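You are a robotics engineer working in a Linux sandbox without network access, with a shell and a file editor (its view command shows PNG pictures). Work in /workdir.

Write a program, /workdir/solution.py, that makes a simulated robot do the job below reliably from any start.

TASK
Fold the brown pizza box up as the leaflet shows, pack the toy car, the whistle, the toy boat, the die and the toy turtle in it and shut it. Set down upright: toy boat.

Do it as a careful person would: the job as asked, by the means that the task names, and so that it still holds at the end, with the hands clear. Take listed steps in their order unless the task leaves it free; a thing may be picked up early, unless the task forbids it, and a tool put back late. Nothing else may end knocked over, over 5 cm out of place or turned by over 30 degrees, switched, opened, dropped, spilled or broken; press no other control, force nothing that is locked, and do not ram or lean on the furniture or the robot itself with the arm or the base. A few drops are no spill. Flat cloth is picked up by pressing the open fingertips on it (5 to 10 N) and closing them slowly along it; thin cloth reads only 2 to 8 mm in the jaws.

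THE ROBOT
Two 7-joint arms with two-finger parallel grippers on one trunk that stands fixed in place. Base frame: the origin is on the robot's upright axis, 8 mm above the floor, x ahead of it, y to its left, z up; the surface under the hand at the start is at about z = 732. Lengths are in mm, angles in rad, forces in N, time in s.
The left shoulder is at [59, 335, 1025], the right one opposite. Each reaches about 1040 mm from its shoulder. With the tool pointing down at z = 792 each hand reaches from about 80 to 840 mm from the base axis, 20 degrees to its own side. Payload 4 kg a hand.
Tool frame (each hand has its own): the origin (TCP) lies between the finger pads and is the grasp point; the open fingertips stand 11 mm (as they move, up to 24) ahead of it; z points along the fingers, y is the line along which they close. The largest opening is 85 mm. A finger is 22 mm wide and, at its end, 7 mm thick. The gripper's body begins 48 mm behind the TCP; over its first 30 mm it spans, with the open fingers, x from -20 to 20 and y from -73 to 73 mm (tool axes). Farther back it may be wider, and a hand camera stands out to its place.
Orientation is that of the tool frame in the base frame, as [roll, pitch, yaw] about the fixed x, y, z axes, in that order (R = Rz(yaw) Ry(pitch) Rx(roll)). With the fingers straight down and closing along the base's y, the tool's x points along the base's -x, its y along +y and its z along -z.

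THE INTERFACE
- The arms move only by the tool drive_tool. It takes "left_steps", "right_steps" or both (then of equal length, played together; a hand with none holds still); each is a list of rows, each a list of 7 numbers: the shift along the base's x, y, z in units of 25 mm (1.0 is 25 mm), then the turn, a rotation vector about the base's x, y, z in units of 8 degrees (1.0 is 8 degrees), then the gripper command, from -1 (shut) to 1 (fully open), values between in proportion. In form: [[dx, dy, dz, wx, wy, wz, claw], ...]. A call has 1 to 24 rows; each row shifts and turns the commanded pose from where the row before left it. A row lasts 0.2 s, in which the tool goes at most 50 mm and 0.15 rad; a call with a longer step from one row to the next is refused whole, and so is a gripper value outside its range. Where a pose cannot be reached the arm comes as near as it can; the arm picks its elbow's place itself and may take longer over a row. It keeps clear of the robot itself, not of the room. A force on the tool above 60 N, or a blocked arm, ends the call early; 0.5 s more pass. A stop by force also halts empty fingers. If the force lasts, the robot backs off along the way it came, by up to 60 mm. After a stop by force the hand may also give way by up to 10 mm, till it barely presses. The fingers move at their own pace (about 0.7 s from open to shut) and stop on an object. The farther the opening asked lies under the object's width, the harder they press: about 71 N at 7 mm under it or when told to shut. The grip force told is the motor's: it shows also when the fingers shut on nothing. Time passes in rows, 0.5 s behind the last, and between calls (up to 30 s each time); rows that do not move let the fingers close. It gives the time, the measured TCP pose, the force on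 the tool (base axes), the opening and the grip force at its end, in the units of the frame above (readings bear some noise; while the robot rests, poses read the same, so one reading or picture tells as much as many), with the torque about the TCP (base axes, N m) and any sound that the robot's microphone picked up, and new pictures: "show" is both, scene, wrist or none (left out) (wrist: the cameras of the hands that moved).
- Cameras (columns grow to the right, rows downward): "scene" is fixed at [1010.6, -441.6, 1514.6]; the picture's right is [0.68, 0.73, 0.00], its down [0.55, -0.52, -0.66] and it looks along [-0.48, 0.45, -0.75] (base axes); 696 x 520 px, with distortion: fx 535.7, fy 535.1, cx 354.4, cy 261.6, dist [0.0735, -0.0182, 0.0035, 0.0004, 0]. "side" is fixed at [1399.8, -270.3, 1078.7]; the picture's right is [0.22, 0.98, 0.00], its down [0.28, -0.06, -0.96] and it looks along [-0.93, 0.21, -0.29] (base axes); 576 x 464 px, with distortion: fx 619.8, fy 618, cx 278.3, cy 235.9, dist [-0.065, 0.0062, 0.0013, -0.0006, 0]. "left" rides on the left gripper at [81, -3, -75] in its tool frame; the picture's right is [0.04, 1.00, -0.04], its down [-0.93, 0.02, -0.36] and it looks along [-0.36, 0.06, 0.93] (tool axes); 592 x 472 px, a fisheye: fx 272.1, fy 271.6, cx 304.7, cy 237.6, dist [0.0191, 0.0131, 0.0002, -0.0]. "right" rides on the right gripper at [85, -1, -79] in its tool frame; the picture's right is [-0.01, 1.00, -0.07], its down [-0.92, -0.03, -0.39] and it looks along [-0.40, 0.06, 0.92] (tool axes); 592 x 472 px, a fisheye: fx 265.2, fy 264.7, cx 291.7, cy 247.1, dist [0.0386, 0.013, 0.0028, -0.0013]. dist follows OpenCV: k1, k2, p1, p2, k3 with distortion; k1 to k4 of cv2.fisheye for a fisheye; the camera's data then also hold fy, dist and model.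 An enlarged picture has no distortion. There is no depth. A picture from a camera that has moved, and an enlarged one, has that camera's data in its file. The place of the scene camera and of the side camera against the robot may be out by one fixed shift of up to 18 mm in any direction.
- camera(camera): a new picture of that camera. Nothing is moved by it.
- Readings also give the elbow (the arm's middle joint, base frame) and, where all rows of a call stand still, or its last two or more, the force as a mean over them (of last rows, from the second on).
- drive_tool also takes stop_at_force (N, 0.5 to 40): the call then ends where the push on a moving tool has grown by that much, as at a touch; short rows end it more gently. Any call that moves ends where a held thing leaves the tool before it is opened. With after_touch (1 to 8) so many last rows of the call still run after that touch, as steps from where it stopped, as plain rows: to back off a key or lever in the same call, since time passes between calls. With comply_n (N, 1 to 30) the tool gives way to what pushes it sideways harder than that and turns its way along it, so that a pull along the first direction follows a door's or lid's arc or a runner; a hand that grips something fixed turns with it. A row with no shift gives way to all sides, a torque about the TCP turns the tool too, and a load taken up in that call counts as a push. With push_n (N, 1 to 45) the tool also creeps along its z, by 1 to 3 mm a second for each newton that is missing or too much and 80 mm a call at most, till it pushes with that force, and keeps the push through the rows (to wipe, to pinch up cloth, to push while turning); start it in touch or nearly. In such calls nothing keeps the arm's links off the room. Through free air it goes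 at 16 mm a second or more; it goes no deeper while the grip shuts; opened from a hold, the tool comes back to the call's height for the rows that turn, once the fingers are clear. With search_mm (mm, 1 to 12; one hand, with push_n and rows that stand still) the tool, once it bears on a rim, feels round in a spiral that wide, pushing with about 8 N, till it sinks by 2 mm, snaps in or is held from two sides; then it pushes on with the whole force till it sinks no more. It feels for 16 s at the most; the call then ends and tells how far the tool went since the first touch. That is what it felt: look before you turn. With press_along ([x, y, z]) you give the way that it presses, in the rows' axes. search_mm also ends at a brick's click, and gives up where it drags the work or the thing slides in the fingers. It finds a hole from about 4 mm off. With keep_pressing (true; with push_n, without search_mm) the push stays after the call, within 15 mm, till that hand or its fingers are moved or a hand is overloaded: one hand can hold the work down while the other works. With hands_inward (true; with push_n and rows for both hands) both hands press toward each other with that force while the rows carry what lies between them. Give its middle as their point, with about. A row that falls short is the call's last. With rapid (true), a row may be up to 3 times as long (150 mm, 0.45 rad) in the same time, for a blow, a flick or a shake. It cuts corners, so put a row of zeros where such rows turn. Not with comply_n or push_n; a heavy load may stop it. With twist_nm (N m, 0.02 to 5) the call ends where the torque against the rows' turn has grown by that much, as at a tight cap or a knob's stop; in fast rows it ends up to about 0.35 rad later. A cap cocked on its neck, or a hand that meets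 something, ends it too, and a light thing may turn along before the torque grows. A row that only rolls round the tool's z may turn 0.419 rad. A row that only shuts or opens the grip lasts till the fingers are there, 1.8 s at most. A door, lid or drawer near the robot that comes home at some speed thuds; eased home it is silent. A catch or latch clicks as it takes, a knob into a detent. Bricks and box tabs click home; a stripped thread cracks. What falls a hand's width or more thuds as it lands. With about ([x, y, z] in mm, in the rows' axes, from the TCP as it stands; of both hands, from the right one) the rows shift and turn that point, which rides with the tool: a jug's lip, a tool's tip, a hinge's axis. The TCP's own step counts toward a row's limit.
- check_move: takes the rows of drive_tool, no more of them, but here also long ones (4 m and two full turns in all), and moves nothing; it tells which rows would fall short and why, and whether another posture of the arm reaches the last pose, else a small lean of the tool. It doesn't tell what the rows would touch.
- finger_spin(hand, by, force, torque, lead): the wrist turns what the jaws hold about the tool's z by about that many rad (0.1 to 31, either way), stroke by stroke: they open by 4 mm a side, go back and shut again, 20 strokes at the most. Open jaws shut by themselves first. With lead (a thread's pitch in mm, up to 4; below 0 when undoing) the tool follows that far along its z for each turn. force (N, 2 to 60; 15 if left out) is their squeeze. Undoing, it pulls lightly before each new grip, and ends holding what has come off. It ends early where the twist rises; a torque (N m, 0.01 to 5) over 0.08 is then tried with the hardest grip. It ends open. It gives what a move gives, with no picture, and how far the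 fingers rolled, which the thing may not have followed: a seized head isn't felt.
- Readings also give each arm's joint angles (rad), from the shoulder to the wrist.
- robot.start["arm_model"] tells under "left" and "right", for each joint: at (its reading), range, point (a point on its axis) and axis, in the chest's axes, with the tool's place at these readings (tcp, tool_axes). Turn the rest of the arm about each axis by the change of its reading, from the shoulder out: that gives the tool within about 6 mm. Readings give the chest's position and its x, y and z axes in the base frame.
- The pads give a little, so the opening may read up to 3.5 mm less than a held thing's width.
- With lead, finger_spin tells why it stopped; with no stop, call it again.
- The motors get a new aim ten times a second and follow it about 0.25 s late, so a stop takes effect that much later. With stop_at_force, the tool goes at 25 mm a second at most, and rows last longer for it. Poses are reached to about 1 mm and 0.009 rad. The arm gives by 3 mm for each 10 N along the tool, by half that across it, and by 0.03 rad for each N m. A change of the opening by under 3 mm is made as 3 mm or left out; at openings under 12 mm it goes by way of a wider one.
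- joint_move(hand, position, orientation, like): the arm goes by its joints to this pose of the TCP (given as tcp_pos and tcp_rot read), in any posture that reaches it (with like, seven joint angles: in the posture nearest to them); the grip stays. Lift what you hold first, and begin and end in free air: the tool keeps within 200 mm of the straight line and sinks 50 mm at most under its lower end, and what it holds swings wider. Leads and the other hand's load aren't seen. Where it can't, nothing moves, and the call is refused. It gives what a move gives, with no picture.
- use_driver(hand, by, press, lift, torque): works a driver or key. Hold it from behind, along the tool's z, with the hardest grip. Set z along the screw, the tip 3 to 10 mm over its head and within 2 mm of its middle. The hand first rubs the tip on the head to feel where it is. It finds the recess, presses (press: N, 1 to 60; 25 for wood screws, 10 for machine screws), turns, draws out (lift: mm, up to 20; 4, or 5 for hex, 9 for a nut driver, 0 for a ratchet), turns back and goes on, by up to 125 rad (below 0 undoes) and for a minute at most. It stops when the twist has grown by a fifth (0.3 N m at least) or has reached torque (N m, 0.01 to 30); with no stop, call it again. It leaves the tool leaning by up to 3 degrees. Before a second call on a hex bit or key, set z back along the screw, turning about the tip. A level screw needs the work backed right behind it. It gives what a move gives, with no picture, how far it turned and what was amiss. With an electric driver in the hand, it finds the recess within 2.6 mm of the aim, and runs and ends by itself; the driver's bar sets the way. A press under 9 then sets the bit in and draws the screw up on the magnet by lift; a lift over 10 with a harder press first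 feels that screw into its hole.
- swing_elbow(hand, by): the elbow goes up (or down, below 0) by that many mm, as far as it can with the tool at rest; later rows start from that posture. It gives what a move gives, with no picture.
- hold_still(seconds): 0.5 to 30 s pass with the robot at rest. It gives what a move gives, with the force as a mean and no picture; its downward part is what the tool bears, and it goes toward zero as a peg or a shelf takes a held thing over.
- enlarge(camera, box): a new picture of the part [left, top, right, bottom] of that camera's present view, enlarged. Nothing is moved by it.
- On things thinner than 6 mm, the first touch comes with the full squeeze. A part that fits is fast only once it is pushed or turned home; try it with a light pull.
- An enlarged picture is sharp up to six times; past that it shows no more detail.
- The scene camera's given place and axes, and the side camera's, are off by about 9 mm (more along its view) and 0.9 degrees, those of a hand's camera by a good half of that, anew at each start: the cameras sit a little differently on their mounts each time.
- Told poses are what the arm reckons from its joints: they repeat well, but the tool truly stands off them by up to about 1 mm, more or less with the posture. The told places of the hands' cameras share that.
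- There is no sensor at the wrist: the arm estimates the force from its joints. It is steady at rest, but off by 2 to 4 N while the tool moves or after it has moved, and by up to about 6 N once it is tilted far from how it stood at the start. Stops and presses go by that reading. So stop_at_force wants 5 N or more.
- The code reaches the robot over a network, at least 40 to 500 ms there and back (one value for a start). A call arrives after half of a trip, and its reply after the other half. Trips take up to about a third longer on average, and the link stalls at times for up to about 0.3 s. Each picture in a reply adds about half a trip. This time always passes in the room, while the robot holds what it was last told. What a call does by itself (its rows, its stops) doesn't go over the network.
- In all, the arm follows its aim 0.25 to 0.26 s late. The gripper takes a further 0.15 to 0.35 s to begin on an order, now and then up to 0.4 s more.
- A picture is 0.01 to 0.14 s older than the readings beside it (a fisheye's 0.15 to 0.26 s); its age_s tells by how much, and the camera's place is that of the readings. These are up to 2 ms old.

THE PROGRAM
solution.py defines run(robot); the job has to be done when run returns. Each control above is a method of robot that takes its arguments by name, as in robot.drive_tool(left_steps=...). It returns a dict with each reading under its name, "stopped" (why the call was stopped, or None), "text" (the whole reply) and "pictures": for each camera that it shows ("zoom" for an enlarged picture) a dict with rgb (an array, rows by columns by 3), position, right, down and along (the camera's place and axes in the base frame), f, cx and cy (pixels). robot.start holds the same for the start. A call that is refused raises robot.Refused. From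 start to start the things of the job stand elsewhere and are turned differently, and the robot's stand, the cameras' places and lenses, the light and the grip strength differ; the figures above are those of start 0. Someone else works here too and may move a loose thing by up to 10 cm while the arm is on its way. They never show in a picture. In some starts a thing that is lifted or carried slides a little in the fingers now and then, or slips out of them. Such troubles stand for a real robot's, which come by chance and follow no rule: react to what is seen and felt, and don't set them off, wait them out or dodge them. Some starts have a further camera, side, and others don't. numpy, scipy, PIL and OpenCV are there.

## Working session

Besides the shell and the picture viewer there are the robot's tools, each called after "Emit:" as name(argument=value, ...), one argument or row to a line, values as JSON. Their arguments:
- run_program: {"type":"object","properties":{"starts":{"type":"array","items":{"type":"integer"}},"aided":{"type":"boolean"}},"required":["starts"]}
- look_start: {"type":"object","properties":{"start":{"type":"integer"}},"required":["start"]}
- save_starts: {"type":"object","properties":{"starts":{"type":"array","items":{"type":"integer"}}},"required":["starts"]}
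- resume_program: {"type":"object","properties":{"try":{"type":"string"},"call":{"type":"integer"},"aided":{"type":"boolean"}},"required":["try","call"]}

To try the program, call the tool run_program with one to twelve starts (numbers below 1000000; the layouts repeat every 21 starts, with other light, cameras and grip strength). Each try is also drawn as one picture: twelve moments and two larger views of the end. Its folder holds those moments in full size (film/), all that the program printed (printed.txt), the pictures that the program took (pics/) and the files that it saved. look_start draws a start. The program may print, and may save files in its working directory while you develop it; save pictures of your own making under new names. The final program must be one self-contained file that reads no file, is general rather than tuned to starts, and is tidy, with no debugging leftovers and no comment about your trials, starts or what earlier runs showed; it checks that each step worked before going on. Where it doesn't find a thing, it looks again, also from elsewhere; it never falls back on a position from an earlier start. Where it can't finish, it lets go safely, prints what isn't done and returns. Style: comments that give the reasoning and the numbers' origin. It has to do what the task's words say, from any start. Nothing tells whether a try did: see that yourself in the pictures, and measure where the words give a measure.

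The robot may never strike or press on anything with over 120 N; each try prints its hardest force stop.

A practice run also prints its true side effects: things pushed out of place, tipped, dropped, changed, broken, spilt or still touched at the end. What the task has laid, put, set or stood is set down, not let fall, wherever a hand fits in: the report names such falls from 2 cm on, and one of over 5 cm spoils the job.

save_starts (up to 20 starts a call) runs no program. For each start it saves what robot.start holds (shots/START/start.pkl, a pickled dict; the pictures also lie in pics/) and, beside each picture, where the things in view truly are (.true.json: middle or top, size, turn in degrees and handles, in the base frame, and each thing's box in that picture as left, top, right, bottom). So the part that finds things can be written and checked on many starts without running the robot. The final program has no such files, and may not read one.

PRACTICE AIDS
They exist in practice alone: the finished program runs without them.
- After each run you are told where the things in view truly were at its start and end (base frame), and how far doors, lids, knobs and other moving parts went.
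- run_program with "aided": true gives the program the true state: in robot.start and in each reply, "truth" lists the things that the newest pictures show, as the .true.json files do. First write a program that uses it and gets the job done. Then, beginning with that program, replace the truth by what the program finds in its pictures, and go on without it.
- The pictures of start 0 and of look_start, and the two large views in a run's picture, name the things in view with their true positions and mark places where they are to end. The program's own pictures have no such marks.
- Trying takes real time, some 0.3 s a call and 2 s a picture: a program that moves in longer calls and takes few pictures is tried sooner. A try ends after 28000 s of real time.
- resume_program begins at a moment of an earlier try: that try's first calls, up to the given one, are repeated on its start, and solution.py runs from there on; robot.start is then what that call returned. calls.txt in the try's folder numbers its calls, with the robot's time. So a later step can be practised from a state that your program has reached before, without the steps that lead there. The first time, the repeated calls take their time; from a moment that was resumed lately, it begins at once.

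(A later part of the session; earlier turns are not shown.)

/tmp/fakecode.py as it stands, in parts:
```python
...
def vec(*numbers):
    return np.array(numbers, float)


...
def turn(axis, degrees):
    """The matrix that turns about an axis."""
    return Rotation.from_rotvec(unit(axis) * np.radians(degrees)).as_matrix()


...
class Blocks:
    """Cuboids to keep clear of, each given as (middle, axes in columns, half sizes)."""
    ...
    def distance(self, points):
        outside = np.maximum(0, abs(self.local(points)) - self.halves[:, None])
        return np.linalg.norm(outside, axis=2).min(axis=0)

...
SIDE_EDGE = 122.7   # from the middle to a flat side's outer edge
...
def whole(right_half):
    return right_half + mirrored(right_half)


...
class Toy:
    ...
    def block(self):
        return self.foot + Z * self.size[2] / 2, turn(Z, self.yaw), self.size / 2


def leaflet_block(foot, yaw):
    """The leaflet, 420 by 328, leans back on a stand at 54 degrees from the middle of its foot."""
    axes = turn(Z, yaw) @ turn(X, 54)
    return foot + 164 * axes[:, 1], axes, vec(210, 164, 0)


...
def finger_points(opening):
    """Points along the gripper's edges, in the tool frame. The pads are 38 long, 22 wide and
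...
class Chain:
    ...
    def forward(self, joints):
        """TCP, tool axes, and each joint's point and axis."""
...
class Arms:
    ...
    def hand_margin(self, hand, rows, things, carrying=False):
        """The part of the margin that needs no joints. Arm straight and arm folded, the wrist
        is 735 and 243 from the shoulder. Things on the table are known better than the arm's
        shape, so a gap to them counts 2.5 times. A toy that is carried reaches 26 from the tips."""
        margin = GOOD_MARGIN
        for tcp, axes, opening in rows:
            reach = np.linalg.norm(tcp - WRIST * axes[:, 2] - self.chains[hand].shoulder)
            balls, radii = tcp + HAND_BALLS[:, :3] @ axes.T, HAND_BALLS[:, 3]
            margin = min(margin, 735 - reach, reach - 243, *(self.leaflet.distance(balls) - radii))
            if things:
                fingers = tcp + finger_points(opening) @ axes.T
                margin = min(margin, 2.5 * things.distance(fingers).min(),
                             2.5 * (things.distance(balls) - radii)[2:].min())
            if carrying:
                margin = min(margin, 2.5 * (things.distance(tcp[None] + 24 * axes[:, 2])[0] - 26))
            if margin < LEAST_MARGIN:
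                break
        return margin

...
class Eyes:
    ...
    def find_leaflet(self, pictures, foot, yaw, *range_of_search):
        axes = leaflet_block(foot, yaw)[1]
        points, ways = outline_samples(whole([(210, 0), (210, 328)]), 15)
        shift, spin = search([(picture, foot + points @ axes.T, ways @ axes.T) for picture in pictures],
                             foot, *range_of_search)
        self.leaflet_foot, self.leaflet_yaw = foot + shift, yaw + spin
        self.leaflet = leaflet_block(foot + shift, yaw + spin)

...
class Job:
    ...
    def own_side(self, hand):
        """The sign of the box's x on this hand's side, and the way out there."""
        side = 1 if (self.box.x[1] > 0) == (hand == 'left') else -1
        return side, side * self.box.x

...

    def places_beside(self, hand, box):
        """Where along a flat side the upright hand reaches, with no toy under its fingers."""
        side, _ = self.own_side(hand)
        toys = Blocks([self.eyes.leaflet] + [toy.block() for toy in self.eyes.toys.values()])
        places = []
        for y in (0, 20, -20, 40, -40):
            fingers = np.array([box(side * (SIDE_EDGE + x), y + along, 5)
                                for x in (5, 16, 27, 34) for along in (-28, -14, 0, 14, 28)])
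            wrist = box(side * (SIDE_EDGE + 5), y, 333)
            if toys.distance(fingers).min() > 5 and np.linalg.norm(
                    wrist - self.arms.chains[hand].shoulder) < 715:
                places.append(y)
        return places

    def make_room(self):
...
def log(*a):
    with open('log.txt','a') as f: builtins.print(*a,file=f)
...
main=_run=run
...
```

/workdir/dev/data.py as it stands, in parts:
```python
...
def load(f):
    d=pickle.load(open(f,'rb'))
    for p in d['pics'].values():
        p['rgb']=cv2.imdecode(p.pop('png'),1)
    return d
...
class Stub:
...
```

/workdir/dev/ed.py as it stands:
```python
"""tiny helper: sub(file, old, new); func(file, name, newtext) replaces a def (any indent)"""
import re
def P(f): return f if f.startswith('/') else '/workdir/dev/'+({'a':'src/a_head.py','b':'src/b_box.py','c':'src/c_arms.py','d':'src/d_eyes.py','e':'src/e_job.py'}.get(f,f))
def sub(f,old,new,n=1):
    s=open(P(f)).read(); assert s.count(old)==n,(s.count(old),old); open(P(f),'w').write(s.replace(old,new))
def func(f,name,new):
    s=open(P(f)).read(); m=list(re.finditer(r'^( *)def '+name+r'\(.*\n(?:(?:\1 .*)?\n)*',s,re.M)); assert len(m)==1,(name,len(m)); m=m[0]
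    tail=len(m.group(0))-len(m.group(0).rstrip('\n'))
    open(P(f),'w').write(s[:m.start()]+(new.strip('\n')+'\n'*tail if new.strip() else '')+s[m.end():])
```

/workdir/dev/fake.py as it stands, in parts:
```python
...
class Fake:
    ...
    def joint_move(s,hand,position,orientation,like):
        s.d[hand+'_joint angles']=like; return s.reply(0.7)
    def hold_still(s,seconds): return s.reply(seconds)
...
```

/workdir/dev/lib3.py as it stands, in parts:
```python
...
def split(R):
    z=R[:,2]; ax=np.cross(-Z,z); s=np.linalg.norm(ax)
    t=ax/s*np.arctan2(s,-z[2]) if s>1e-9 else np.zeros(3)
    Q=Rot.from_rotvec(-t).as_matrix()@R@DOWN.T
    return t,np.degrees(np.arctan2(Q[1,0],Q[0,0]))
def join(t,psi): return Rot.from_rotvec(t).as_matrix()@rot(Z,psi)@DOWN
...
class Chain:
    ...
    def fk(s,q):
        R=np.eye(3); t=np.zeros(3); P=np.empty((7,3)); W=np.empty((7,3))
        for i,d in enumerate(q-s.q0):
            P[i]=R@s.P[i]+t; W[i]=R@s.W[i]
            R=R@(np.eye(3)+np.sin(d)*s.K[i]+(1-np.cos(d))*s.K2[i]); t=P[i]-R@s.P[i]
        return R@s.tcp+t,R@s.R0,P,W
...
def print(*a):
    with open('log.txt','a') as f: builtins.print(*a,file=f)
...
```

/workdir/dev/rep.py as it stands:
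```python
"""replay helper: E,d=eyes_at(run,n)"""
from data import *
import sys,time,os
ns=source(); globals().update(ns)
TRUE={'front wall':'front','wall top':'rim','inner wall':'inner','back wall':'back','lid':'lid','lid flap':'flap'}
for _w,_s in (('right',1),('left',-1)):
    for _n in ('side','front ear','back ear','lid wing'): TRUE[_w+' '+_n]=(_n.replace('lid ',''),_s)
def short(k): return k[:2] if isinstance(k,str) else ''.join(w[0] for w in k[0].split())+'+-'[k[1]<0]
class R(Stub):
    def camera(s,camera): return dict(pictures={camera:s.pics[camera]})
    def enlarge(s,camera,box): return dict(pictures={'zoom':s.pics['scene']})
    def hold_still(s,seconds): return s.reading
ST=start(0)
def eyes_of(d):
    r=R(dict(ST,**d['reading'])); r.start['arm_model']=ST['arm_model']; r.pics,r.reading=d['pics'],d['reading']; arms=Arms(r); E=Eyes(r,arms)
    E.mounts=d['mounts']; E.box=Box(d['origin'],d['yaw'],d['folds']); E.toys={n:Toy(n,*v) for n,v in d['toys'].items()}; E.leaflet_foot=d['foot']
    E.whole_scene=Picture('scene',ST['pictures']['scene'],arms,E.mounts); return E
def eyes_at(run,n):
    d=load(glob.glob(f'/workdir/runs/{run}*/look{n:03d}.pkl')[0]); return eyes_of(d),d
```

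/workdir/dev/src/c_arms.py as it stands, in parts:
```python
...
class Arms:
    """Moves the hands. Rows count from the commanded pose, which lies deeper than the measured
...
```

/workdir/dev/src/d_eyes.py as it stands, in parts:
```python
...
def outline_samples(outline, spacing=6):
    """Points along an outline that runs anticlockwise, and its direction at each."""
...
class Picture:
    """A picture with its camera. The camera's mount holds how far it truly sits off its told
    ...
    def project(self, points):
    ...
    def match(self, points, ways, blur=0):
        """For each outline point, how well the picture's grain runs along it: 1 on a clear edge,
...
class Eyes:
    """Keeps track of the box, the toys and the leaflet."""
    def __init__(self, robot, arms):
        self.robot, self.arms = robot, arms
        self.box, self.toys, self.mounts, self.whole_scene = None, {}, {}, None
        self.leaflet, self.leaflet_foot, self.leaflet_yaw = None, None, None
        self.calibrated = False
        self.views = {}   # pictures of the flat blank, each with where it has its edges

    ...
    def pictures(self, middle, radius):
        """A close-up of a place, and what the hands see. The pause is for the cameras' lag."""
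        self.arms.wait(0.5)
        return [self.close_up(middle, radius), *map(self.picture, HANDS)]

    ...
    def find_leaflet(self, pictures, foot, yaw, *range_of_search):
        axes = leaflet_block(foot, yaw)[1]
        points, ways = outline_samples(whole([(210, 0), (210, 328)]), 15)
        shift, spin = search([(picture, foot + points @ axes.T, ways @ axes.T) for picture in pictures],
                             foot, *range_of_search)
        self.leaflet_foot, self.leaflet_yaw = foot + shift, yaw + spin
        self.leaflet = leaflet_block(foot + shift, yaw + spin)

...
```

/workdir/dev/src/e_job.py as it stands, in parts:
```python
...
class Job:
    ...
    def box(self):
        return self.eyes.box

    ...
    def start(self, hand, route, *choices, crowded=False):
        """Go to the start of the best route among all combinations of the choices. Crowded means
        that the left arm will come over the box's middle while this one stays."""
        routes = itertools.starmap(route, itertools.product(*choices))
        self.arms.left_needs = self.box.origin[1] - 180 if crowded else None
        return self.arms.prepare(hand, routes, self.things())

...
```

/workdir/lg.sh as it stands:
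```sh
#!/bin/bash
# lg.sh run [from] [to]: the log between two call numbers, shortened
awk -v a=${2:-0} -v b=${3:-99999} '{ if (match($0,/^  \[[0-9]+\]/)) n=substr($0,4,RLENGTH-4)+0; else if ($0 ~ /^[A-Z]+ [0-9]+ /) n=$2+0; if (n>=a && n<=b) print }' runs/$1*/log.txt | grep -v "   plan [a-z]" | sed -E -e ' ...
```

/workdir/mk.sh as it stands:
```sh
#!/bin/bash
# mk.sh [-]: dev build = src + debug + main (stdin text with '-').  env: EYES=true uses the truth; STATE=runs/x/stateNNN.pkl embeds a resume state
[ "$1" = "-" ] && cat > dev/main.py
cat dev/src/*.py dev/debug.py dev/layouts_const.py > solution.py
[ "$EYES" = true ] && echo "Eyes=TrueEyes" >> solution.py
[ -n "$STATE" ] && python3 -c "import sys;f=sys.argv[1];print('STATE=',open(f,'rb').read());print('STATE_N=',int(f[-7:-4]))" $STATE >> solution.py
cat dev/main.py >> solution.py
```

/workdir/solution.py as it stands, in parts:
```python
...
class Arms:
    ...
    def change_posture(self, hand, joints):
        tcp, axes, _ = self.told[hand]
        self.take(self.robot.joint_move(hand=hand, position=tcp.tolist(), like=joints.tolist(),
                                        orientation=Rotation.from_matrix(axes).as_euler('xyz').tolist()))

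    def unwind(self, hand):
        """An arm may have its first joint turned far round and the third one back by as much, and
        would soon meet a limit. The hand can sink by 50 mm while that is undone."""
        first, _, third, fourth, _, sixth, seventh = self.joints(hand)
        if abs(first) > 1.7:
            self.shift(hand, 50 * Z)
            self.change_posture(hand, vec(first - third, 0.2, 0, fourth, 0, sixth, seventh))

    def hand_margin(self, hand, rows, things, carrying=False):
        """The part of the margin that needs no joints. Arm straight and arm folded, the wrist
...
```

View /workdir/runs/062_start1997/film.png

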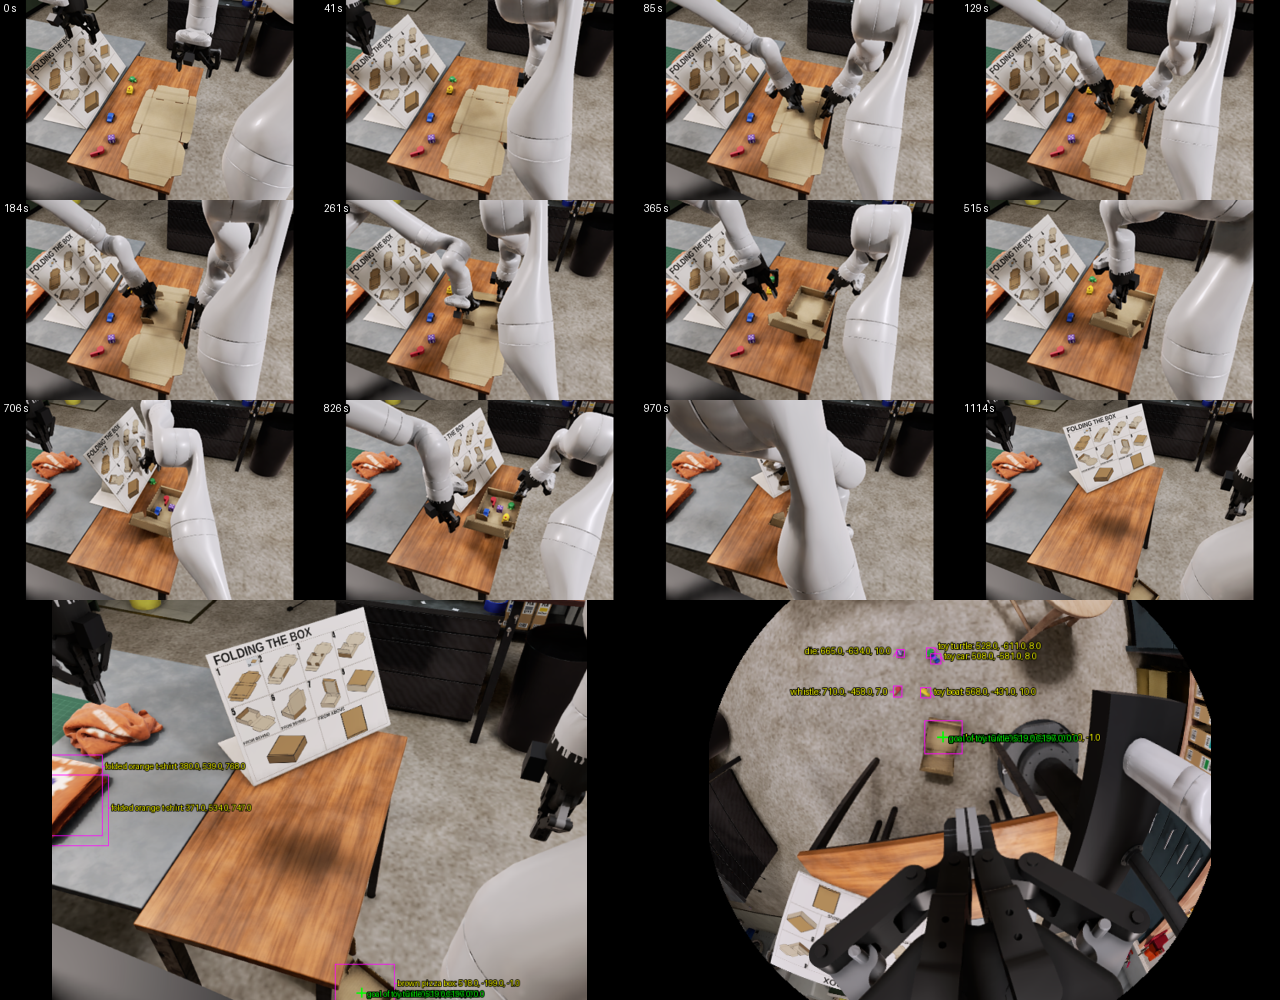

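```bash
cd /workdir/dev; cat > tl.py <<'E'
"""track the leaflet through a run's looks"""
from rep import *
import pickle
np.set_printoptions(precision=0,suppress=True)
run=sys.argv[1]; a,b=(map(int,sys.argv[2:4]) if len(sys.argv)>3 else (0,9999))
st=pickle.load(open(sorted(glob.glob(f'/workdir/runs/{run}*/state*.pkl'))[0],'rb'))['eyes']; foot,yaw=st['leaflet_foot'],st['leaflet_yaw']; out=[]; last=None
for f in sorted(glob.glob(f'/workdir/runs/{run}*/look*.pkl')):
    n=int(f[-7:-4])
    if n<30 or not a<=n<=b: continue
    E,d=eyes_at(run,n)
    if d['tag']!='look': continue
    P=E.pictures(E.box.origin,290); t=time.process_time(); E.find_leaflet(P,foot,yaw,120,8,range(-24,25,3)); t=time.process_time()-t
    s=f"{(E.leaflet_foot-foot)[:2]}{E.leaflet_yaw-yaw}".replace(' ','').replace('.',',')
    out.append(f'{n}' if s==last else f'\n{s} {n}'); last=s
print(' '.join(out).replace('\n','| '),t)
E
export OMP_NUM_THREADS=1; (python3 tl.py 062_start1997 0 460 & python3 tl.py 062_start2013; wait; python3 tl.py 062_start1998)
```

```text
| [-64,0,]6 33 | [-72,-8,]0 39 | [-56,-8,]0 51 | [-8,0,]3 63 | [24,0,]0 69 | [120,0,]-3 81 | [-8,0,]3 89 | [24,0,]0 95 | [104,-112,]-21 103 | [32,0,]0 111 | [-80,-8,]3 119 | [-8,8,]6 125 | [0,8,]6 133 | [-8,8,]6 141 147 | [-88,-16,]3 156 | [-64,0,]6 162 | [-72,0,]6 172 | [-64,0,]6 188 | [-24,0,]3 199 | [-88,-8,]0 219 | [-72,0,]3 234 | [-16,0,]0 247 252 | [-8,0,]0 272 | [48,0,]3 285 | [-8,0,]3 293 | [-32,-40,]3 312 320 | [120,-24,]3 342 350 | [24,-24,]3 367 389 397 | [-24,-32,]-3 425 433 | [104,-120,]-6 449 0.5419063870000009
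| [-64,-16,]-3 39 52 65 78 | [72,-96,]-15 88 | [48,0,]-6 94 | [-104,-80,]-12 106 | [8,-8,]-3 118 | [-64,-16,]-3 124 | [-72,-16,]-3 136 | [8,-8,]-3 144 | [-64,-16,]-3 150 | [-80,-120,]-12 158 | [-64,-16,]-3 166 | [104,-120,]-6 174 | [80,0,]0 180 | [-64,-16,]-3 188 | [120,0,]-3 196 | [80,0,]0 202 | [24,-8,]-3 210 | [88,8,]-6 216 226 | [88,0,]-3 242 | [8,-16,]0 252 | [8,-8,]-3 271 286 | [-72,-16,]-3 299 | [-120,-120,]-15 304 | [-120,-24,]-3 324 | [-112,-120,]-18 338 | [0,-8,]-3 358 | [48,-8,]-3 366 | [-8,16,]-21 394 402 | [8,-8,]-3 414 | [80,8,]-6 424 | [-8,16,]-21 449 457 | [80,0,]-6 474 | [0,-8,]-6 484 | [0,-8,]-3 504 512 | [16,8,]-15 535 543 | [8,-8,]-3 554 | [-96,-120,]-18 568 574 | [8,-8,]-3 606 0.5552017760000005
| [-40,-104,]-12 33 | [-32,16,]-6 39 51 | [0,0,]0 63 | [-8,8,]-3 69 | [-104,-120,]-3 81 | [0,0,]0 89 | [-8,8,]-3 95 | [-104,-120,]-3 103 | [-120,8,]0 111 | [-104,-120,]-3 119 | [16,8,]-6 125 | [-104,-120,]-3 133 | [56,-8,]-3 141 | [64,0,]-9 147 | [-40,16,]-3 155 | [-24,16,]-3 161 171 | [-8,8,]-3 187 | [-104,16,]0 197 | [-8,0,]-3 219 | [0,0,]0 234 | [0,8,]0 247 | [24,-72,]24 252 | [-120,-88,]3 272 | [-112,-64,]-3 285 | [-120,24,]-3 306 314 | [24,-8,]3 337 345 | [-104,16,]0 367 375 | [-104,8,]0 401 409 | [16,-8,]0 431 439 | [-104,8,]0 449 | [-96,-88,]9 463 | [16,-120,]15 469 | [-40,-120,]21 485 | [-104,8,]0 497 502 | [8,-8,]-3 517 | [24,-88,]24 524 | [-112,16,]3 543 | [-72,-88,]12 551 | [24,-96,]24 557 | [-104,8,]0 590 0.5850378699999972
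```

```bash
cd /workdir/dev; ls ../runs/062_start1997/film | tr '\n' ' '; grep -E "^ *(2[0-9]9|3[0-6][05]|361) " ../runs/062_start1997/calls.txt | cut -c1-40 | tr '\n' ';'; python3 - <<'E'
from data import *
import cv2
T=[]
for n in (219,247,272,285,293,312,342,350):
    d=load(f'/workdir/runs/062_start1997/look{n:03d}.pkl'); im=cv2.resize(d['pics']['scene']['rgb'],(440,330)); cv2.putText(im,f"{n} {d['reading']['clock']:.0f}s",(5,20),0,.6,(255,255,0),2); T.append(im)
cv2.imwrite('/tmp/m.png',np.vstack([np.hstack(T[:4]),np.hstack(T[4:])])[...,::-1])
E
```

```text
00_0s.png 01_41s.png 02_85s.png 03_129s.png 04_184s.png 05_261s.png 06_365s.png 07_515s.png 08_706s.png 09_826s.png 10_970s.png 11_1114s.png 209 317.1 s drive_tool;219 334.6 s camera;229 363.6 s drive_tool;239 390.1 s hold_still;249 411.9 s hold_still;259 426.4 s drive_tool;269 451.6 s hold_still;279 483.3 s drive_tool;289 501.8 s drive_tool;299 515.1 s drive_tool;300 519.3 s drive_tool;305 524.6 s drive_tool;310 531.1 s enlarge;315 535.8 s drive_tool;320 538.8 s camera;325 542.4 s hold_still;330 548.1 s drive_tool;335 553.5 s drive_tool;340 561.0 s enlarge;345 565.8 s drive_tool;350 568.7 s camera;355 572.2 s hold_still;360 582.5 s drive_tool;361 584.2 s drive_tool;365 587.6 s enlarge;
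```

View /tmp/m.png

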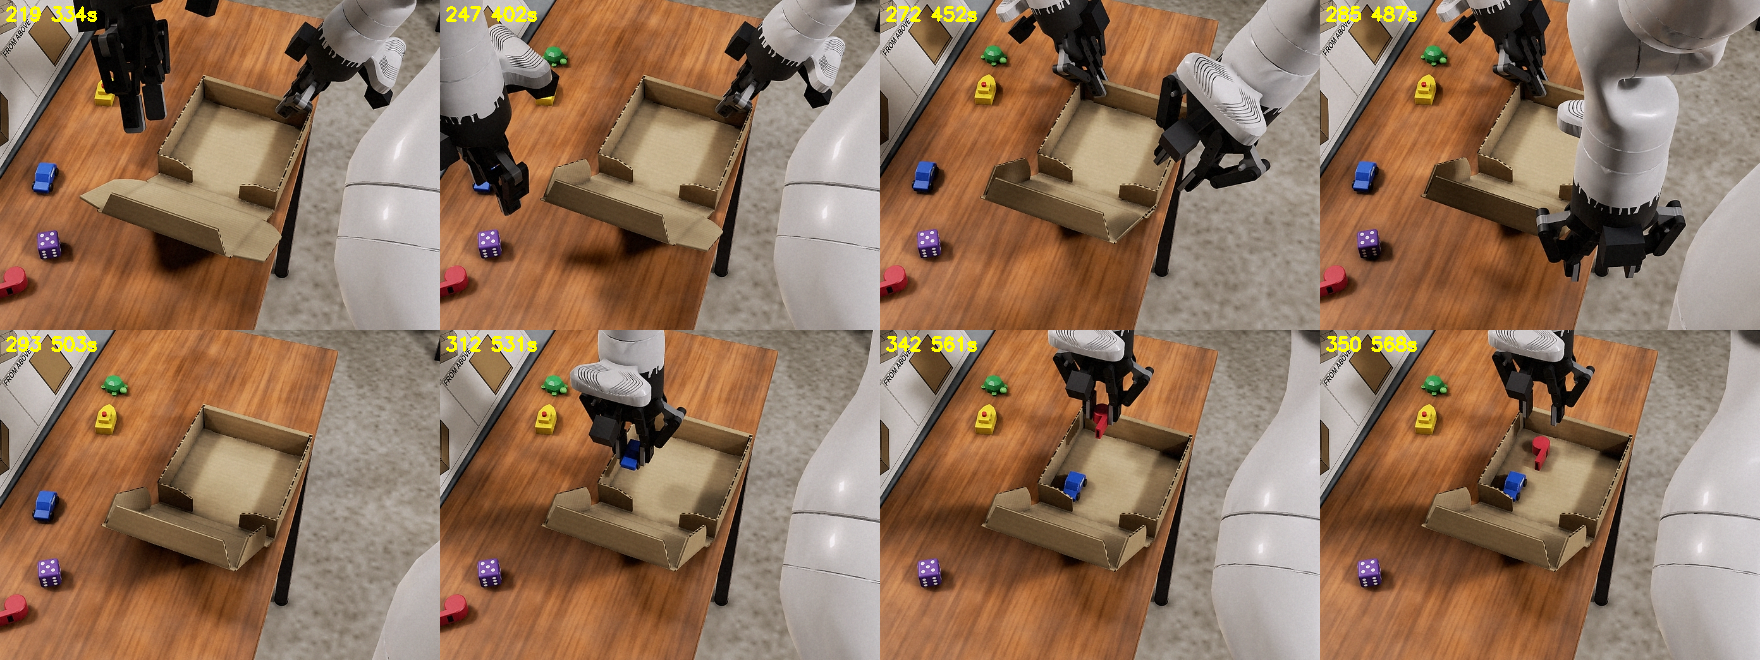

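```bash
cd /workdir/dev; ls ../runs/062_start1997/look3[5-7]*.pkl | xargs -n1 basename | tr '\n' ' '; W=120 ../lg.sh 062_start1997 2>/dev/null; cd ..; W=130 ./lg.sh 062_start1997 325 364 | grep " l \["; cd dev; python3 - <<'E'
from data import *
import cv2,json,os
for s in (2,23,0,5):
  for t in json.load(open(f'/workdir/shots/{s}/pics/000_scene.true.json'))['things']:
    if 'leaflet' in t['name']: print(s,{k:v for k,v in t.items() if k not in('name','box')})
T=[]
for n in (358,367):
  d=load(f'/workdir/runs/062_start1997/look{n:03d}.pkl'); print(n,d['reading']['left_tcp_pos'],d['reading']['left_tcp_rot'])
  for c in ('scene','left','right'):
    im=cv2.resize(d['pics'][c]['rgb'],(500,390)); cv2.putText(im,f"{n} {c}",(5,20),0,.6,(255,255,0),2); T.append(im)
cv2.imwrite('/tmp/m.png',np.vstack([np.hstack(T[:3]),np.hstack(T[3:])])[...,::-1])
E
```

```text
look350.pkl look354.pkl look358.pkl look367.pkl look371.pkl look375.pkl  [329] hover<park l [481.9 183. 320.5] err [0.6 0.4 0.5] F [-1. 0.4 0.5] g 0.0 
 [361] take_toy<pack_toy l [400.7 103.7 265. ] err [0.1 -0. -2.3] F [0.8 2. 6.2] g 16.0 
 [362] hover<park l [362.8 182.3 318.7] err [0.7 0.4 -1.3] F [-0.3 -0.4 -0.7] g 0.0 
2 {'centre': [551.0, 313.0, 870.0], 'size': [420.0, 193.0, 265.0], 'yaw': 7.0, 'tilt': 0, 'foot_top_z': [737.0, 1003.0]}
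23 {'centre': [551.0, 313.0, 870.0], 'size': [420.0, 193.0, 265.0], 'yaw': 7.0, 'tilt': 0, 'foot_top_z': [737.0, 1003.0]}
0 {'centre': [669.0, 223.0, 865.0], 'size': [420.0, 193.0, 265.0], 'yaw': -2.0, 'tilt': 0, 'foot_top_z': [732.0, 998.0]}
5 {'centre': [628.0, 134.0, 864.0], 'size': [420.0, 193.0, 265.0], 'yaw': -1.0, 'tilt': 0, 'foot_top_z': [731.0, 996.0]}
358 [399.5, 399.8, 1081.8] [3.14, -0.002, 1.574]
367 [400.0, 280.7, 1079.7] [3.136, 0.002, 1.569]
```

View /tmp/m.png

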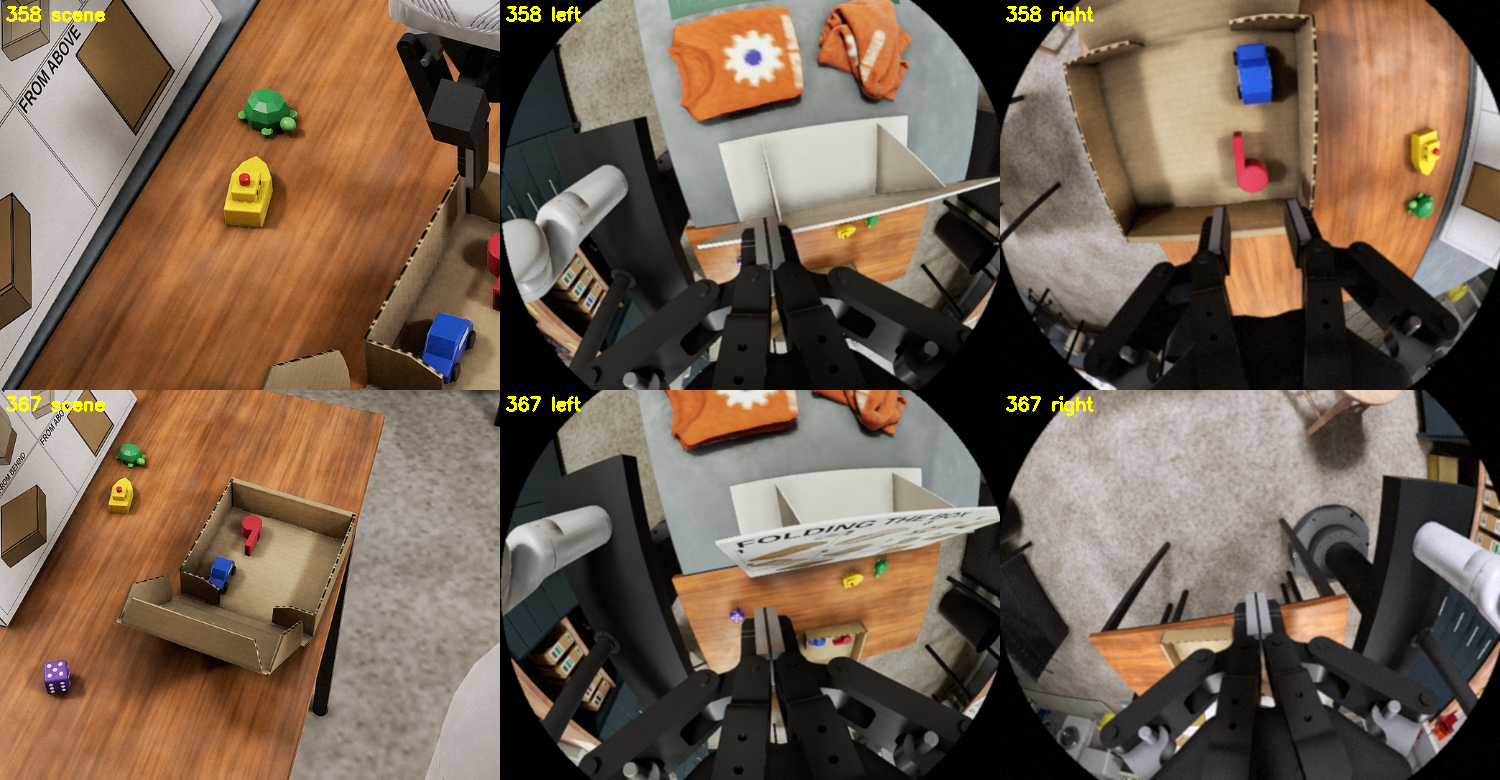

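```bash
cd /workdir/dev; cat > tl2.py <<'E'
from rep import *
import json
S=[]
for s in range(0,21):
    st=start(s); arms=Arms(Stub(st)); mounts={c:np.zeros(6) for c in st['pictures']}
    L=[t for c in st['pictures'] for t in json.load(open(f'/workdir/shots/{s}/pics/000_{c}.true.json'))['things'] if 'leaflet' in t['name']]
    if L: S.append((s,L[0],[Picture(c,p,arms,mounts) for c,p in st['pictures'].items()]))
print({tuple(l['size']) for _,l,_ in S})
def outline(l,lean,d,h=265):
    A=turn(Z,l['yaw']); foot=vec(*l['centre'][:2],l['foot_top_z'][0])+(d-96.5)*A[:,1]; A=A@turn(X,lean)
    p,w=outline_samples(whole([(210,0),(210,h/np.sin(np.radians(lean)))]),8); return foot+p@A.T,w@A.T
R_={}
for lean in range(54,80,2):
    for d in range(-4,30,4):
        R_[lean,d]=np.mean([P.match(outline(l,lean,d)[0][None],outline(l,lean,d)[1],4).mean() for _,l,Ps in S for P in Ps])
top=sorted(R_,key=R_.get)[::-1][:6]; print([(k,round(float(R_[k]),3)) for k in top],R_[54,0])
T=[]
for s,l,Ps in S[0:1]+S[2:3]+S[7:8]:
    for P in [P for P in Ps if P.camera in('scene','left')]:
        im=P.data['rgb'].copy()
        for k,c in((top[0],(0,255,0)),((54,0),(255,0,0))):
            for x,y in P.project(outline(l,*k)[0]): cv2.circle(im,(int(x),int(y)),1,c,-1)
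        T.append(cv2.resize(im,(520,400)))
cv2.imwrite('/tmp/m.png',np.vstack([np.hstack(T[0::2]),np.hstack(T[1::2])])[...,::-1])
E
python3 tl2.py
```

```text
{(420.0, 193.0, 265.0)}
[((60, -4), 0.348), ((60, 0), 0.347), ((62, 4), 0.33), ((60, 4), 0.326), ((62, 0), 0.325), ((62, 8), 0.324)] 0.26768421480764865
```

View /tmp/m.png

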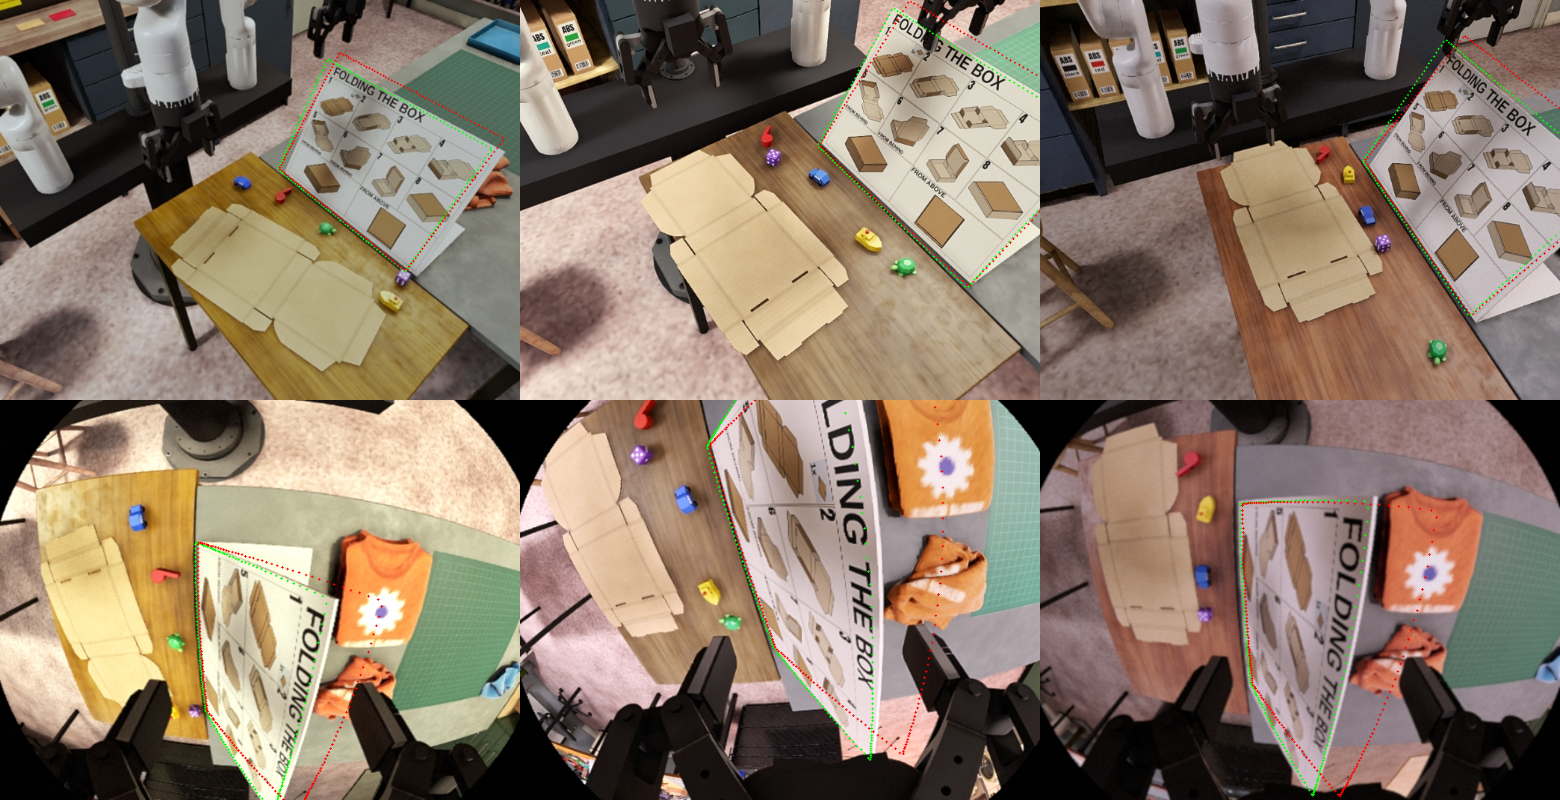

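```bash
cd /workdir/dev; python3 - <<'E'
from ed import *
func('b','leaflet_block','''def leaflet_block(foot, yaw):
    """The leaflet, 420 by 306, leans back on a stand at 60 degrees from the middle of its foot."""
    axes = turn(Z, yaw) @ turn(X, 60)
    return foot + 153 * axes[:, 1], axes, vec(210, 153, 0)''')
sub('d','whole([(210, 0), (210, 328)])','whole([(210, 0), (210, 306)])')
sub('c','''            margin = min(margin, 735 - reach, reach - 243, *(self.leaflet.distance(balls) - radii))
            if things:
                fingers = tcp + finger_points(opening) @ axes.T
''','''            fingers = tcp + finger_points(opening) @ axes.T
            margin = min(margin, 735 - reach, reach - 243, *(self.leaflet.distance(balls) - radii),
                         self.leaflet.distance(fingers).min() - 10)
            if things:
''')
E
cd ..; export OMP_NUM_THREADS=1; EYES=true ./mk.sh; cp solution.py /tmp/fakecode.py; ./mk.sh; CODE=/tmp/fakecode.py python3 dev/fake.py | cut -c1-230
```

```text
0 475s 206 calls cpu 3 ok
    RETRY pack_toy ('die',) the right hand has no clear way pack_toy:1911 > take_toy:1896
    RETRY pack_toy ('die',) the right hand has no clear way pack_toy:1911 > take_toy:1896
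    RETRY pack_toy ('die',) the right hand has no clear way pack_toy:1911 > take_toy:1896 | FAILED take_toy<pack_toy right the; FAILED take_toy<pack_toy right the; FAILED take_toy<pack_toy right the; FAILED take_toy<pack_toy right
1 641s 263 calls cpu 5 ok
    RETRY pack_toy ('toy turtle',) it did not come out right | FAILED carry<pack_toy left the
2 615s 245 calls cpu 5 ok | 
3 625s 248 calls cpu 4 ok | 
4 604s 243 calls cpu 4 ok | 
5 626s 253 calls cpu 5 ok | pinch_wing<square_wing right 8; carry<pack_toy right 8
6 607s 243 calls cpu 5 ok | carry<pack_toy left 7
7 616s 249 calls cpu 4 ok | 
8 625s 253 calls cpu 5 ok | carry<pack_toy right 8
9 628s 256 calls cpu 6 ok
    RETRY pack_toy ('toy boat',) it did not come out right | carry<pack_toy right 8; FAILED carry<pack_toy right the
10 638s 270 calls cpu 6 ok
    RETRY pack_toy ('toy turtle',) it did not come out right | pinch_wing<square_wing right 8; FAILED carry<pack_toy right the
11 584s 238 calls cpu 6 ok
    why 0 work leaf7=1@2 /22 travel  /3 arm leaf7=1@5 j7=14@9 /25
    why 1 work leaf7=-2@2 /22 travel  /3 arm leaf7=-2@5 j7=19@9 /25
    RETRY fold_side ('left', 157) the left hand has no clear way fold_side:1431 | FAILED fold_side<fold_sides left the
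12 633s 254 calls cpu 6 ok | 
13 662s 262 calls cpu 6 ok
    RETRY pack_toy ('toy boat',) it did not come out right | FAILED carry<pack_toy left the
14 619s 248 calls cpu 7 ok | carry<pack_toy right 3
15 411s 174 calls cpu 3 ok
    RETRY pack_toy ('toy car',) the right hand has no clear way pack_toy:1911 > take_toy:1896
    RETRY pack_toy ('toy car',) the right hand has no clear way pack_toy:1911 > take_toy:1896
    RETRY pack_toy ('toy car',) the right hand has no clear way pack_toy:1911 > take_toy:1896 | FAILED take_toy<pack_toy right the; FAILED take_toy<pack_toy right the; FAILED take_toy<pack_toy right the; FAILED take_toy<pack_toy r
16 652s 265 calls cpu 4 ok | 
17 634s 258 calls cpu 7 ok
    RETRY pack_toy ('die',) it did not come out right | take_toy<pack_toy right 8; FAILED carry<pack_toy right the
18 647s 261 calls cpu 5 ok | 
19 532s 241 calls cpu 5 ok
    RETRY pack_toy ('die',) the right hand has no clear way pack_toy:1911 > take_toy:1896
    RETRY pack_toy ('die',) the right hand has no clear way pack_toy:1911 > take_toy:1896
    RETRY pack_toy ('die',) the right hand has no clear way pack_toy:1911 > take_toy:1896 | carry<pack_toy right 8; FAILED take_toy<pack_toy right the; FAILED take_toy<pack_toy right the; FAILED take_toy<pack_toy right the; FAILED
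20 662s 268 calls cpu 6 ok | carry<pack_toy right 8
```

```bash
cd /workdir; grep -m4 "why" runs/062_start2013/log.txt | cut -c1-150; python3 - <<'E'
import pickle,glob
for f in sorted(glob.glob('runs/062_start2013/look*.pkl'))[:16:2]:
    d=pickle.load(open(f,'rb')); print(f[-7:-4],d['reading']['left_joint angles'])
E
W=150 ./lg.sh 062_start2006 418 445 | grep -v "park"
```

```text
       why 2 work  /3 travel  /4 arm j1=-10@4 /7
       why 1 work  /3 travel  /5 arm j1=-24@5 /8
       why 0 work  /3 travel  /12 arm j1=1@14 /15
       why 1 work  /3 travel  /12 arm j1=-4@14 /15
004 [2.253, -0.747, 1.368, 1.588, 0.737, 1.695, 2.299]
015 [2.297, -0.065, 2.407, 1.555, 0.049, 1.541, -1.464]
026 [2.972, -0.417, 2.288, 2.463, -0.517, -0.536, -1.435]
039 [2.255, -0.066, 2.365, 1.555, 0.049, 1.541, -1.461]
052 [2.285, -0.065, 2.398, 1.553, 0.047, 1.543, -1.459]
065 [2.3, -0.061, 2.423, 1.555, 0.04, 1.538, -1.452]
078 [-0.026, 0.059, 0.089, 1.541, -0.003, 1.536, -1.454]
088 [0.209, 0.761, -0.208, 1.63, -0.442, 0.679, -1.527]
LOOK 418 644s cpu1 [571.4 -179.1 737.6] 89.2 ag[57.] ba=42 
TOYS 422 646s cpu1 die[564. -233.] 8 s0.74 
 packed die [67.7 13.8]
TOYS 426 648s cpu0 rtle[367. 10.] 172 s0.82 
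 [432] take_toy<pack_toy r [190.5 206.7 73.6] err [-0.5 -0.1 -0.7] F [-1.8 0.2 -0.3] g 60.8 
TOYS 436 664s cpu0 rtle[368. 7.] 172 s0.86 
 [437] take_toy<pack_toy r [184.5 207.3 4.7] err [-0.5 -0.2 -0.2] F [-0.3 0.2 1.6] g 60.8 
 [438] pinch<take_toy r [185.4 207.3 7.7] err [0.4 -0.2 2.8] F [-1.3 0.3 0.7] g 42.8 
 [439] take_toy<pack_toy r [190.8 207. 74.6] err [-0.2 0.3 0.2] F [-1.2 1.4 -0.4] g 42.8 
 [440] carry<pack_toy r [-32.4 54.3 72.8] err [-0.2 0.2 -0.4] F [-1.4 -0.4 0.6] g 42.8 
LOOK 444 677s cpu2 [571.5 -179.2 737.6] 89.1 ag[51. 46.] ba=42 
 ! stopped in row 1 (right hand): the held thing left the tool; the commanded pose is now the measured one
 [445] pack_toy<pack r [-32.4 54.6 67.2] err [-0. 0.4 -2. ] F [-0.9 0.1 0.1] g 0.0 
RETRY pack_toy ('toy turtle',) the right hand was stopped: stopped in row 1 (right hand): the held thing left the tool; the commanded pose is now the 
```

```bash
cd /workdir/dev; python3 - <<'E'
from ed import *
sub('c','''                         self.leaflet.distance(fingers).min() - 10)''','''                         self.leaflet.distance(fingers).min() - (tcp[2] - self.leaflet.middles[0, 2]) / 12)''')
sub('c','''        shape, so a gap to them counts 2.5 times. A toy that is carried reaches 26 from the tips."""''','''        shape, so a gap to them counts 2.5 times. Likewise the fingers may go some 20 nearer to the
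        leaflet's foot than to its top. A toy that is carried reaches 26 from the tips."""''')
func('c','unwind','''    def unwind(self, hand):
        """An arm may have its first joint turned far round and the third one back by as much, and
        would soon meet a limit. With the upper arm near upright, undoing that hardly moves the hand."""
        joints = self.joints(hand)
        if abs(joints[0]) > 1.7:
            for part in np.linspace(0.125, 1, 8):
                posture = joints - part * vec(joints[2], 2 * joints[1], joints[2], 0, 0, 0, 0)
                self.told[hand] = *self.chains[hand].forward(posture)[:2], self.told[hand][2]
                self.change_posture(hand, posture)''')
func('e','places_beside','''    def places_beside(self, hand, box):
        """Where along a flat side the upright hand reaches, with no toy under its fingers and its
        camera clear of the leaflet."""
        side, _ = self.own_side(hand)
        toys = Blocks([self.eyes.leaflet] + [toy.block() for toy in self.eyes.toys.values()])
        places = []
        for y in (0, 20, -20, 40, -40):
            fingers = np.array([box(side * (SIDE_EDGE + x), y + along, 5)
                                for x in (5, 16, 27, 34) for along in (-28, -14, 0, 14, 28)])
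            wrist, camera = box(side * (SIDE_EDGE + 5), y, 333), box(side * (SIDE_EDGE + 105), y, 105)
            if (toys.distance(fingers).min() > 5 and toys.distance(camera[None]) > 40
                    and np.linalg.norm(wrist - self.arms.chains[hand].shoulder) < 715):
                places.append(y)
        return places''')
sub('fake.py',"s.d[hand+'_joint angles']=like; return","s.d.update({hand+'_joint angles':like,hand+'_tcp_pos':position,hand+'_tcp_rot':orientation}); return")
E
cat > ../fk.sh <<'E'
#!/bin/bash
# fk.sh ids: kinematic stand-in; prints only stops, retries (counted) and low scores
cd /workdir; export OMP_NUM_THREADS=1; cp dev/main.py /tmp/main.keep; : > dev/main.py; EYES=true ./mk.sh; cp solution.py /tmp/fakecode.py; cp /tmp/main.keep dev/main.py; ./mk.sh
CODE=/tmp/fakecode.py python3 dev/fake.py "$@" > /tmp/fk.txt
for i in ${@:-$(seq 0 20)}; do L=/tmp/fake$i/log.txt; r=$(grep RETRY $L | sed -E "s/RETRY //; s/ [a-z_]+:[0-9]+.*//; s/it did not come out right/stopover/; s/pack_toy//; s/[(),']//g; s/toy //" | uniq -c | tr -s ' \n' ' '); [ -n "$r" ] && echo -n "$i$(grep -q STOPPED $L && echo ' STOP'):$r| "; done; echo; grep -E "^[0-9]" /tmp/fk.txt | grep -v " ok" | cut -c1-200
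E
chmod +x ../fk.sh; ../fk.sh; grep -h "plan grasp" /tmp/fake{0..20}/log.txt | awk '$5>20{printf "%s:%d ",$3,$5}'; grep -h "plan room" /tmp/fake{0..20}/log.txt | sed -E 's/.*room (.*) score.*/\1/' | tr -s ' \n' ' '
```

```text
1: 1 turtle stopover | 10: 1 turtle stopover | 17: 1 die stopover | 
boat:36 die:77 rtle:48 boat:44 stle:36 rtle:41 rtle:49 stle:28 die:36 rtle:49 stle:41 boat:21 rtle:92 rtle:28 car:31 stle:21 stle:85 die:44 stle:28 boat:76 rtle:36 stle:36 car:48 stle:30 rtle:36 car:56 die:64 boat:44 rtle:56 [0 0 0] [0 0 0] [0 0 0] [0 0 0] [0 0 0] [0 0 0] [0 0 0] [-25 0 0] [ 0 -12 8] [0 0 0] [-50 0 0] [0 0 8] [-25 0 -24] [0 0 0] [ 0 -12 32] [0 0 0] [0 0 0] [0 0 0] [0 0 0] [0 0 8] [-50 -12 -8] 
```

```bash
cd /workdir/dev; cat > tl3.py <<'E'
"""leaflet finding on the survey views of past runs"""
from rep import *
import pickle,json
from multiprocessing import Pool
def one(run):
    fs=sorted(glob.glob(run+'/look*.pkl'))[:8]; D=[load(f) for f in fs]
    if not D or D[0]['tag']!='first' or not glob.glob(run+'/state*.pkl'): return None
    st=pickle.load(open(sorted(glob.glob(run+'/state*.pkl'))[0],'rb')); s=int(run.split('start')[1])%21
    l=[t for c in('scene','left') for t in json.load(open(f'/workdir/shots/{s}/pics/000_{c}.true.json'))['things'] if 'leaflet' in t['name']][0]
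    A=turn(Z,l['yaw']); foot=vec(*l['centre'][:2],0)-98.5*A[:,1]
    def pics(d,m):
        r=R(dict(ST,**d['reading'])); r.start['arm_model']=ST['arm_model']; a=Arms(r); return [Picture(c,p,a,m) for c,p in d['pics'].items()]
    E=Eyes(None,None); o=D[1]['origin']
    E.find_leaflet(pics(D[0],{c:np.zeros(6) for c in D[0]['pics']}),o+240*Y,0,192,16,range(-24,25,3)); e1=[*((E.leaflet_foot-foot)@A)[:2],E.leaflet_yaw-l['yaw']]
    V=[p for d in D if d['tag']=='view' for p in pics(d,st['eyes']['mounts'])]; z=st['box'][0]*Z
    E.find_leaflet(V,E.leaflet_foot*(1,1,0)+z,E.leaflet_yaw,42,6,range(-4,5)); e2=[*((E.leaflet_foot-foot)@A)[:2],E.leaflet_yaw-l['yaw']]
    V+=pics(D[0],dict({'side':np.zeros(6)},**st['eyes']['mounts']))
    E.find_leaflet(V,E.leaflet_foot*(1,1,0)+z,E.leaflet_yaw,42,6,range(-4,5)); e3=[*((E.leaflet_foot-foot)@A)[:2],E.leaflet_yaw-l['yaw']]
    return e1+e2+e3
with Pool(2) as p: Er=np.array([e for e in p.map(one,sorted(glob.glob('/workdir/runs/0[456]*'))) if e])
np.set_printoptions(precision=1,suppress=True); print(len(Er)); print(Er.mean(0),Er.std(0),Er.min(0),Er.max(0),sep='\n')
E
OMP_NUM_THREADS=1 python3 tl3.py
```

```text
multiprocessing.pool.RemoteTraceback: 
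"""
Traceback (most recent call last):
  File "/workdir/dev/tl3.py", line 9, in one
    l=[t for c in('scene','left') for t in json.load(open(f'/workdir/shots/{s}/pics/000_{c}.true.json'))['things'] if 'leaflet' in t['name']][0]
      ~~~~~~~~~~~~~~~~~~~~~~~~~~~~~~~~~~~~~~~~~~~~~~~~~~~~~~~~~~~~~~~~~~~~~~~~~~~~~~~~~~~~~~~~~~~~~~~~~~~~~~~~~~~~~~~~~~~~~~~~~~~~~~~~~~~~~~~^^^
IndexError: list index out of range
"""

The above exception was the direct cause of the following exception:

Traceback (most recent call last):
  File "/workdir/dev/tl3.py", line 20, in <module>
    with Pool(2) as p: Er=np.array([e for e in p.map(one,sorted(glob.glob('/workdir/runs/0[456]*'))) if e])
                                               ~~~~~^^^^^^^^^^^^^^^^^^^^^^^^^^^^^^^^^^^^^^^^^^^^^^^^
IndexError: list index out of range
```

```bash
cd /workdir/dev; python3 - <<'E'
from ed import *
sub('tl3.py',"""l=[t for c in('scene','left') for t in json.load(open(f'/workdir/shots/{s}/pics/000_{c}.true.json'))['things'] if 'leaflet' in t['name']][0]""","""l=[t for k in range(s,80,21) for f in glob.glob(f'/workdir/shots/{k}/pics/000_*.true.json') for t in json.load(open(f))['things'] if 'leaflet' in t['name']]
    if not l: return None
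    l=l[0]""")
E
OMP_NUM_THREADS=1 python3 tl3.py 2>&1 | tail -6
```

```text
24
[-2.5 -3.8 -0.2  0.2  0.6 -0.  -0.4  0.8 -0.1]
[9.6 6.9 1.6 2.3 3.8 0.7 1.8 2.3 0.5]
[-20.8 -16.1  -3.   -4.1 -13.7  -2.   -4.   -3.7  -1. ]
[18.8 10.3  3.   4.3  4.4  1.   2.5  4.2  1. ]
```

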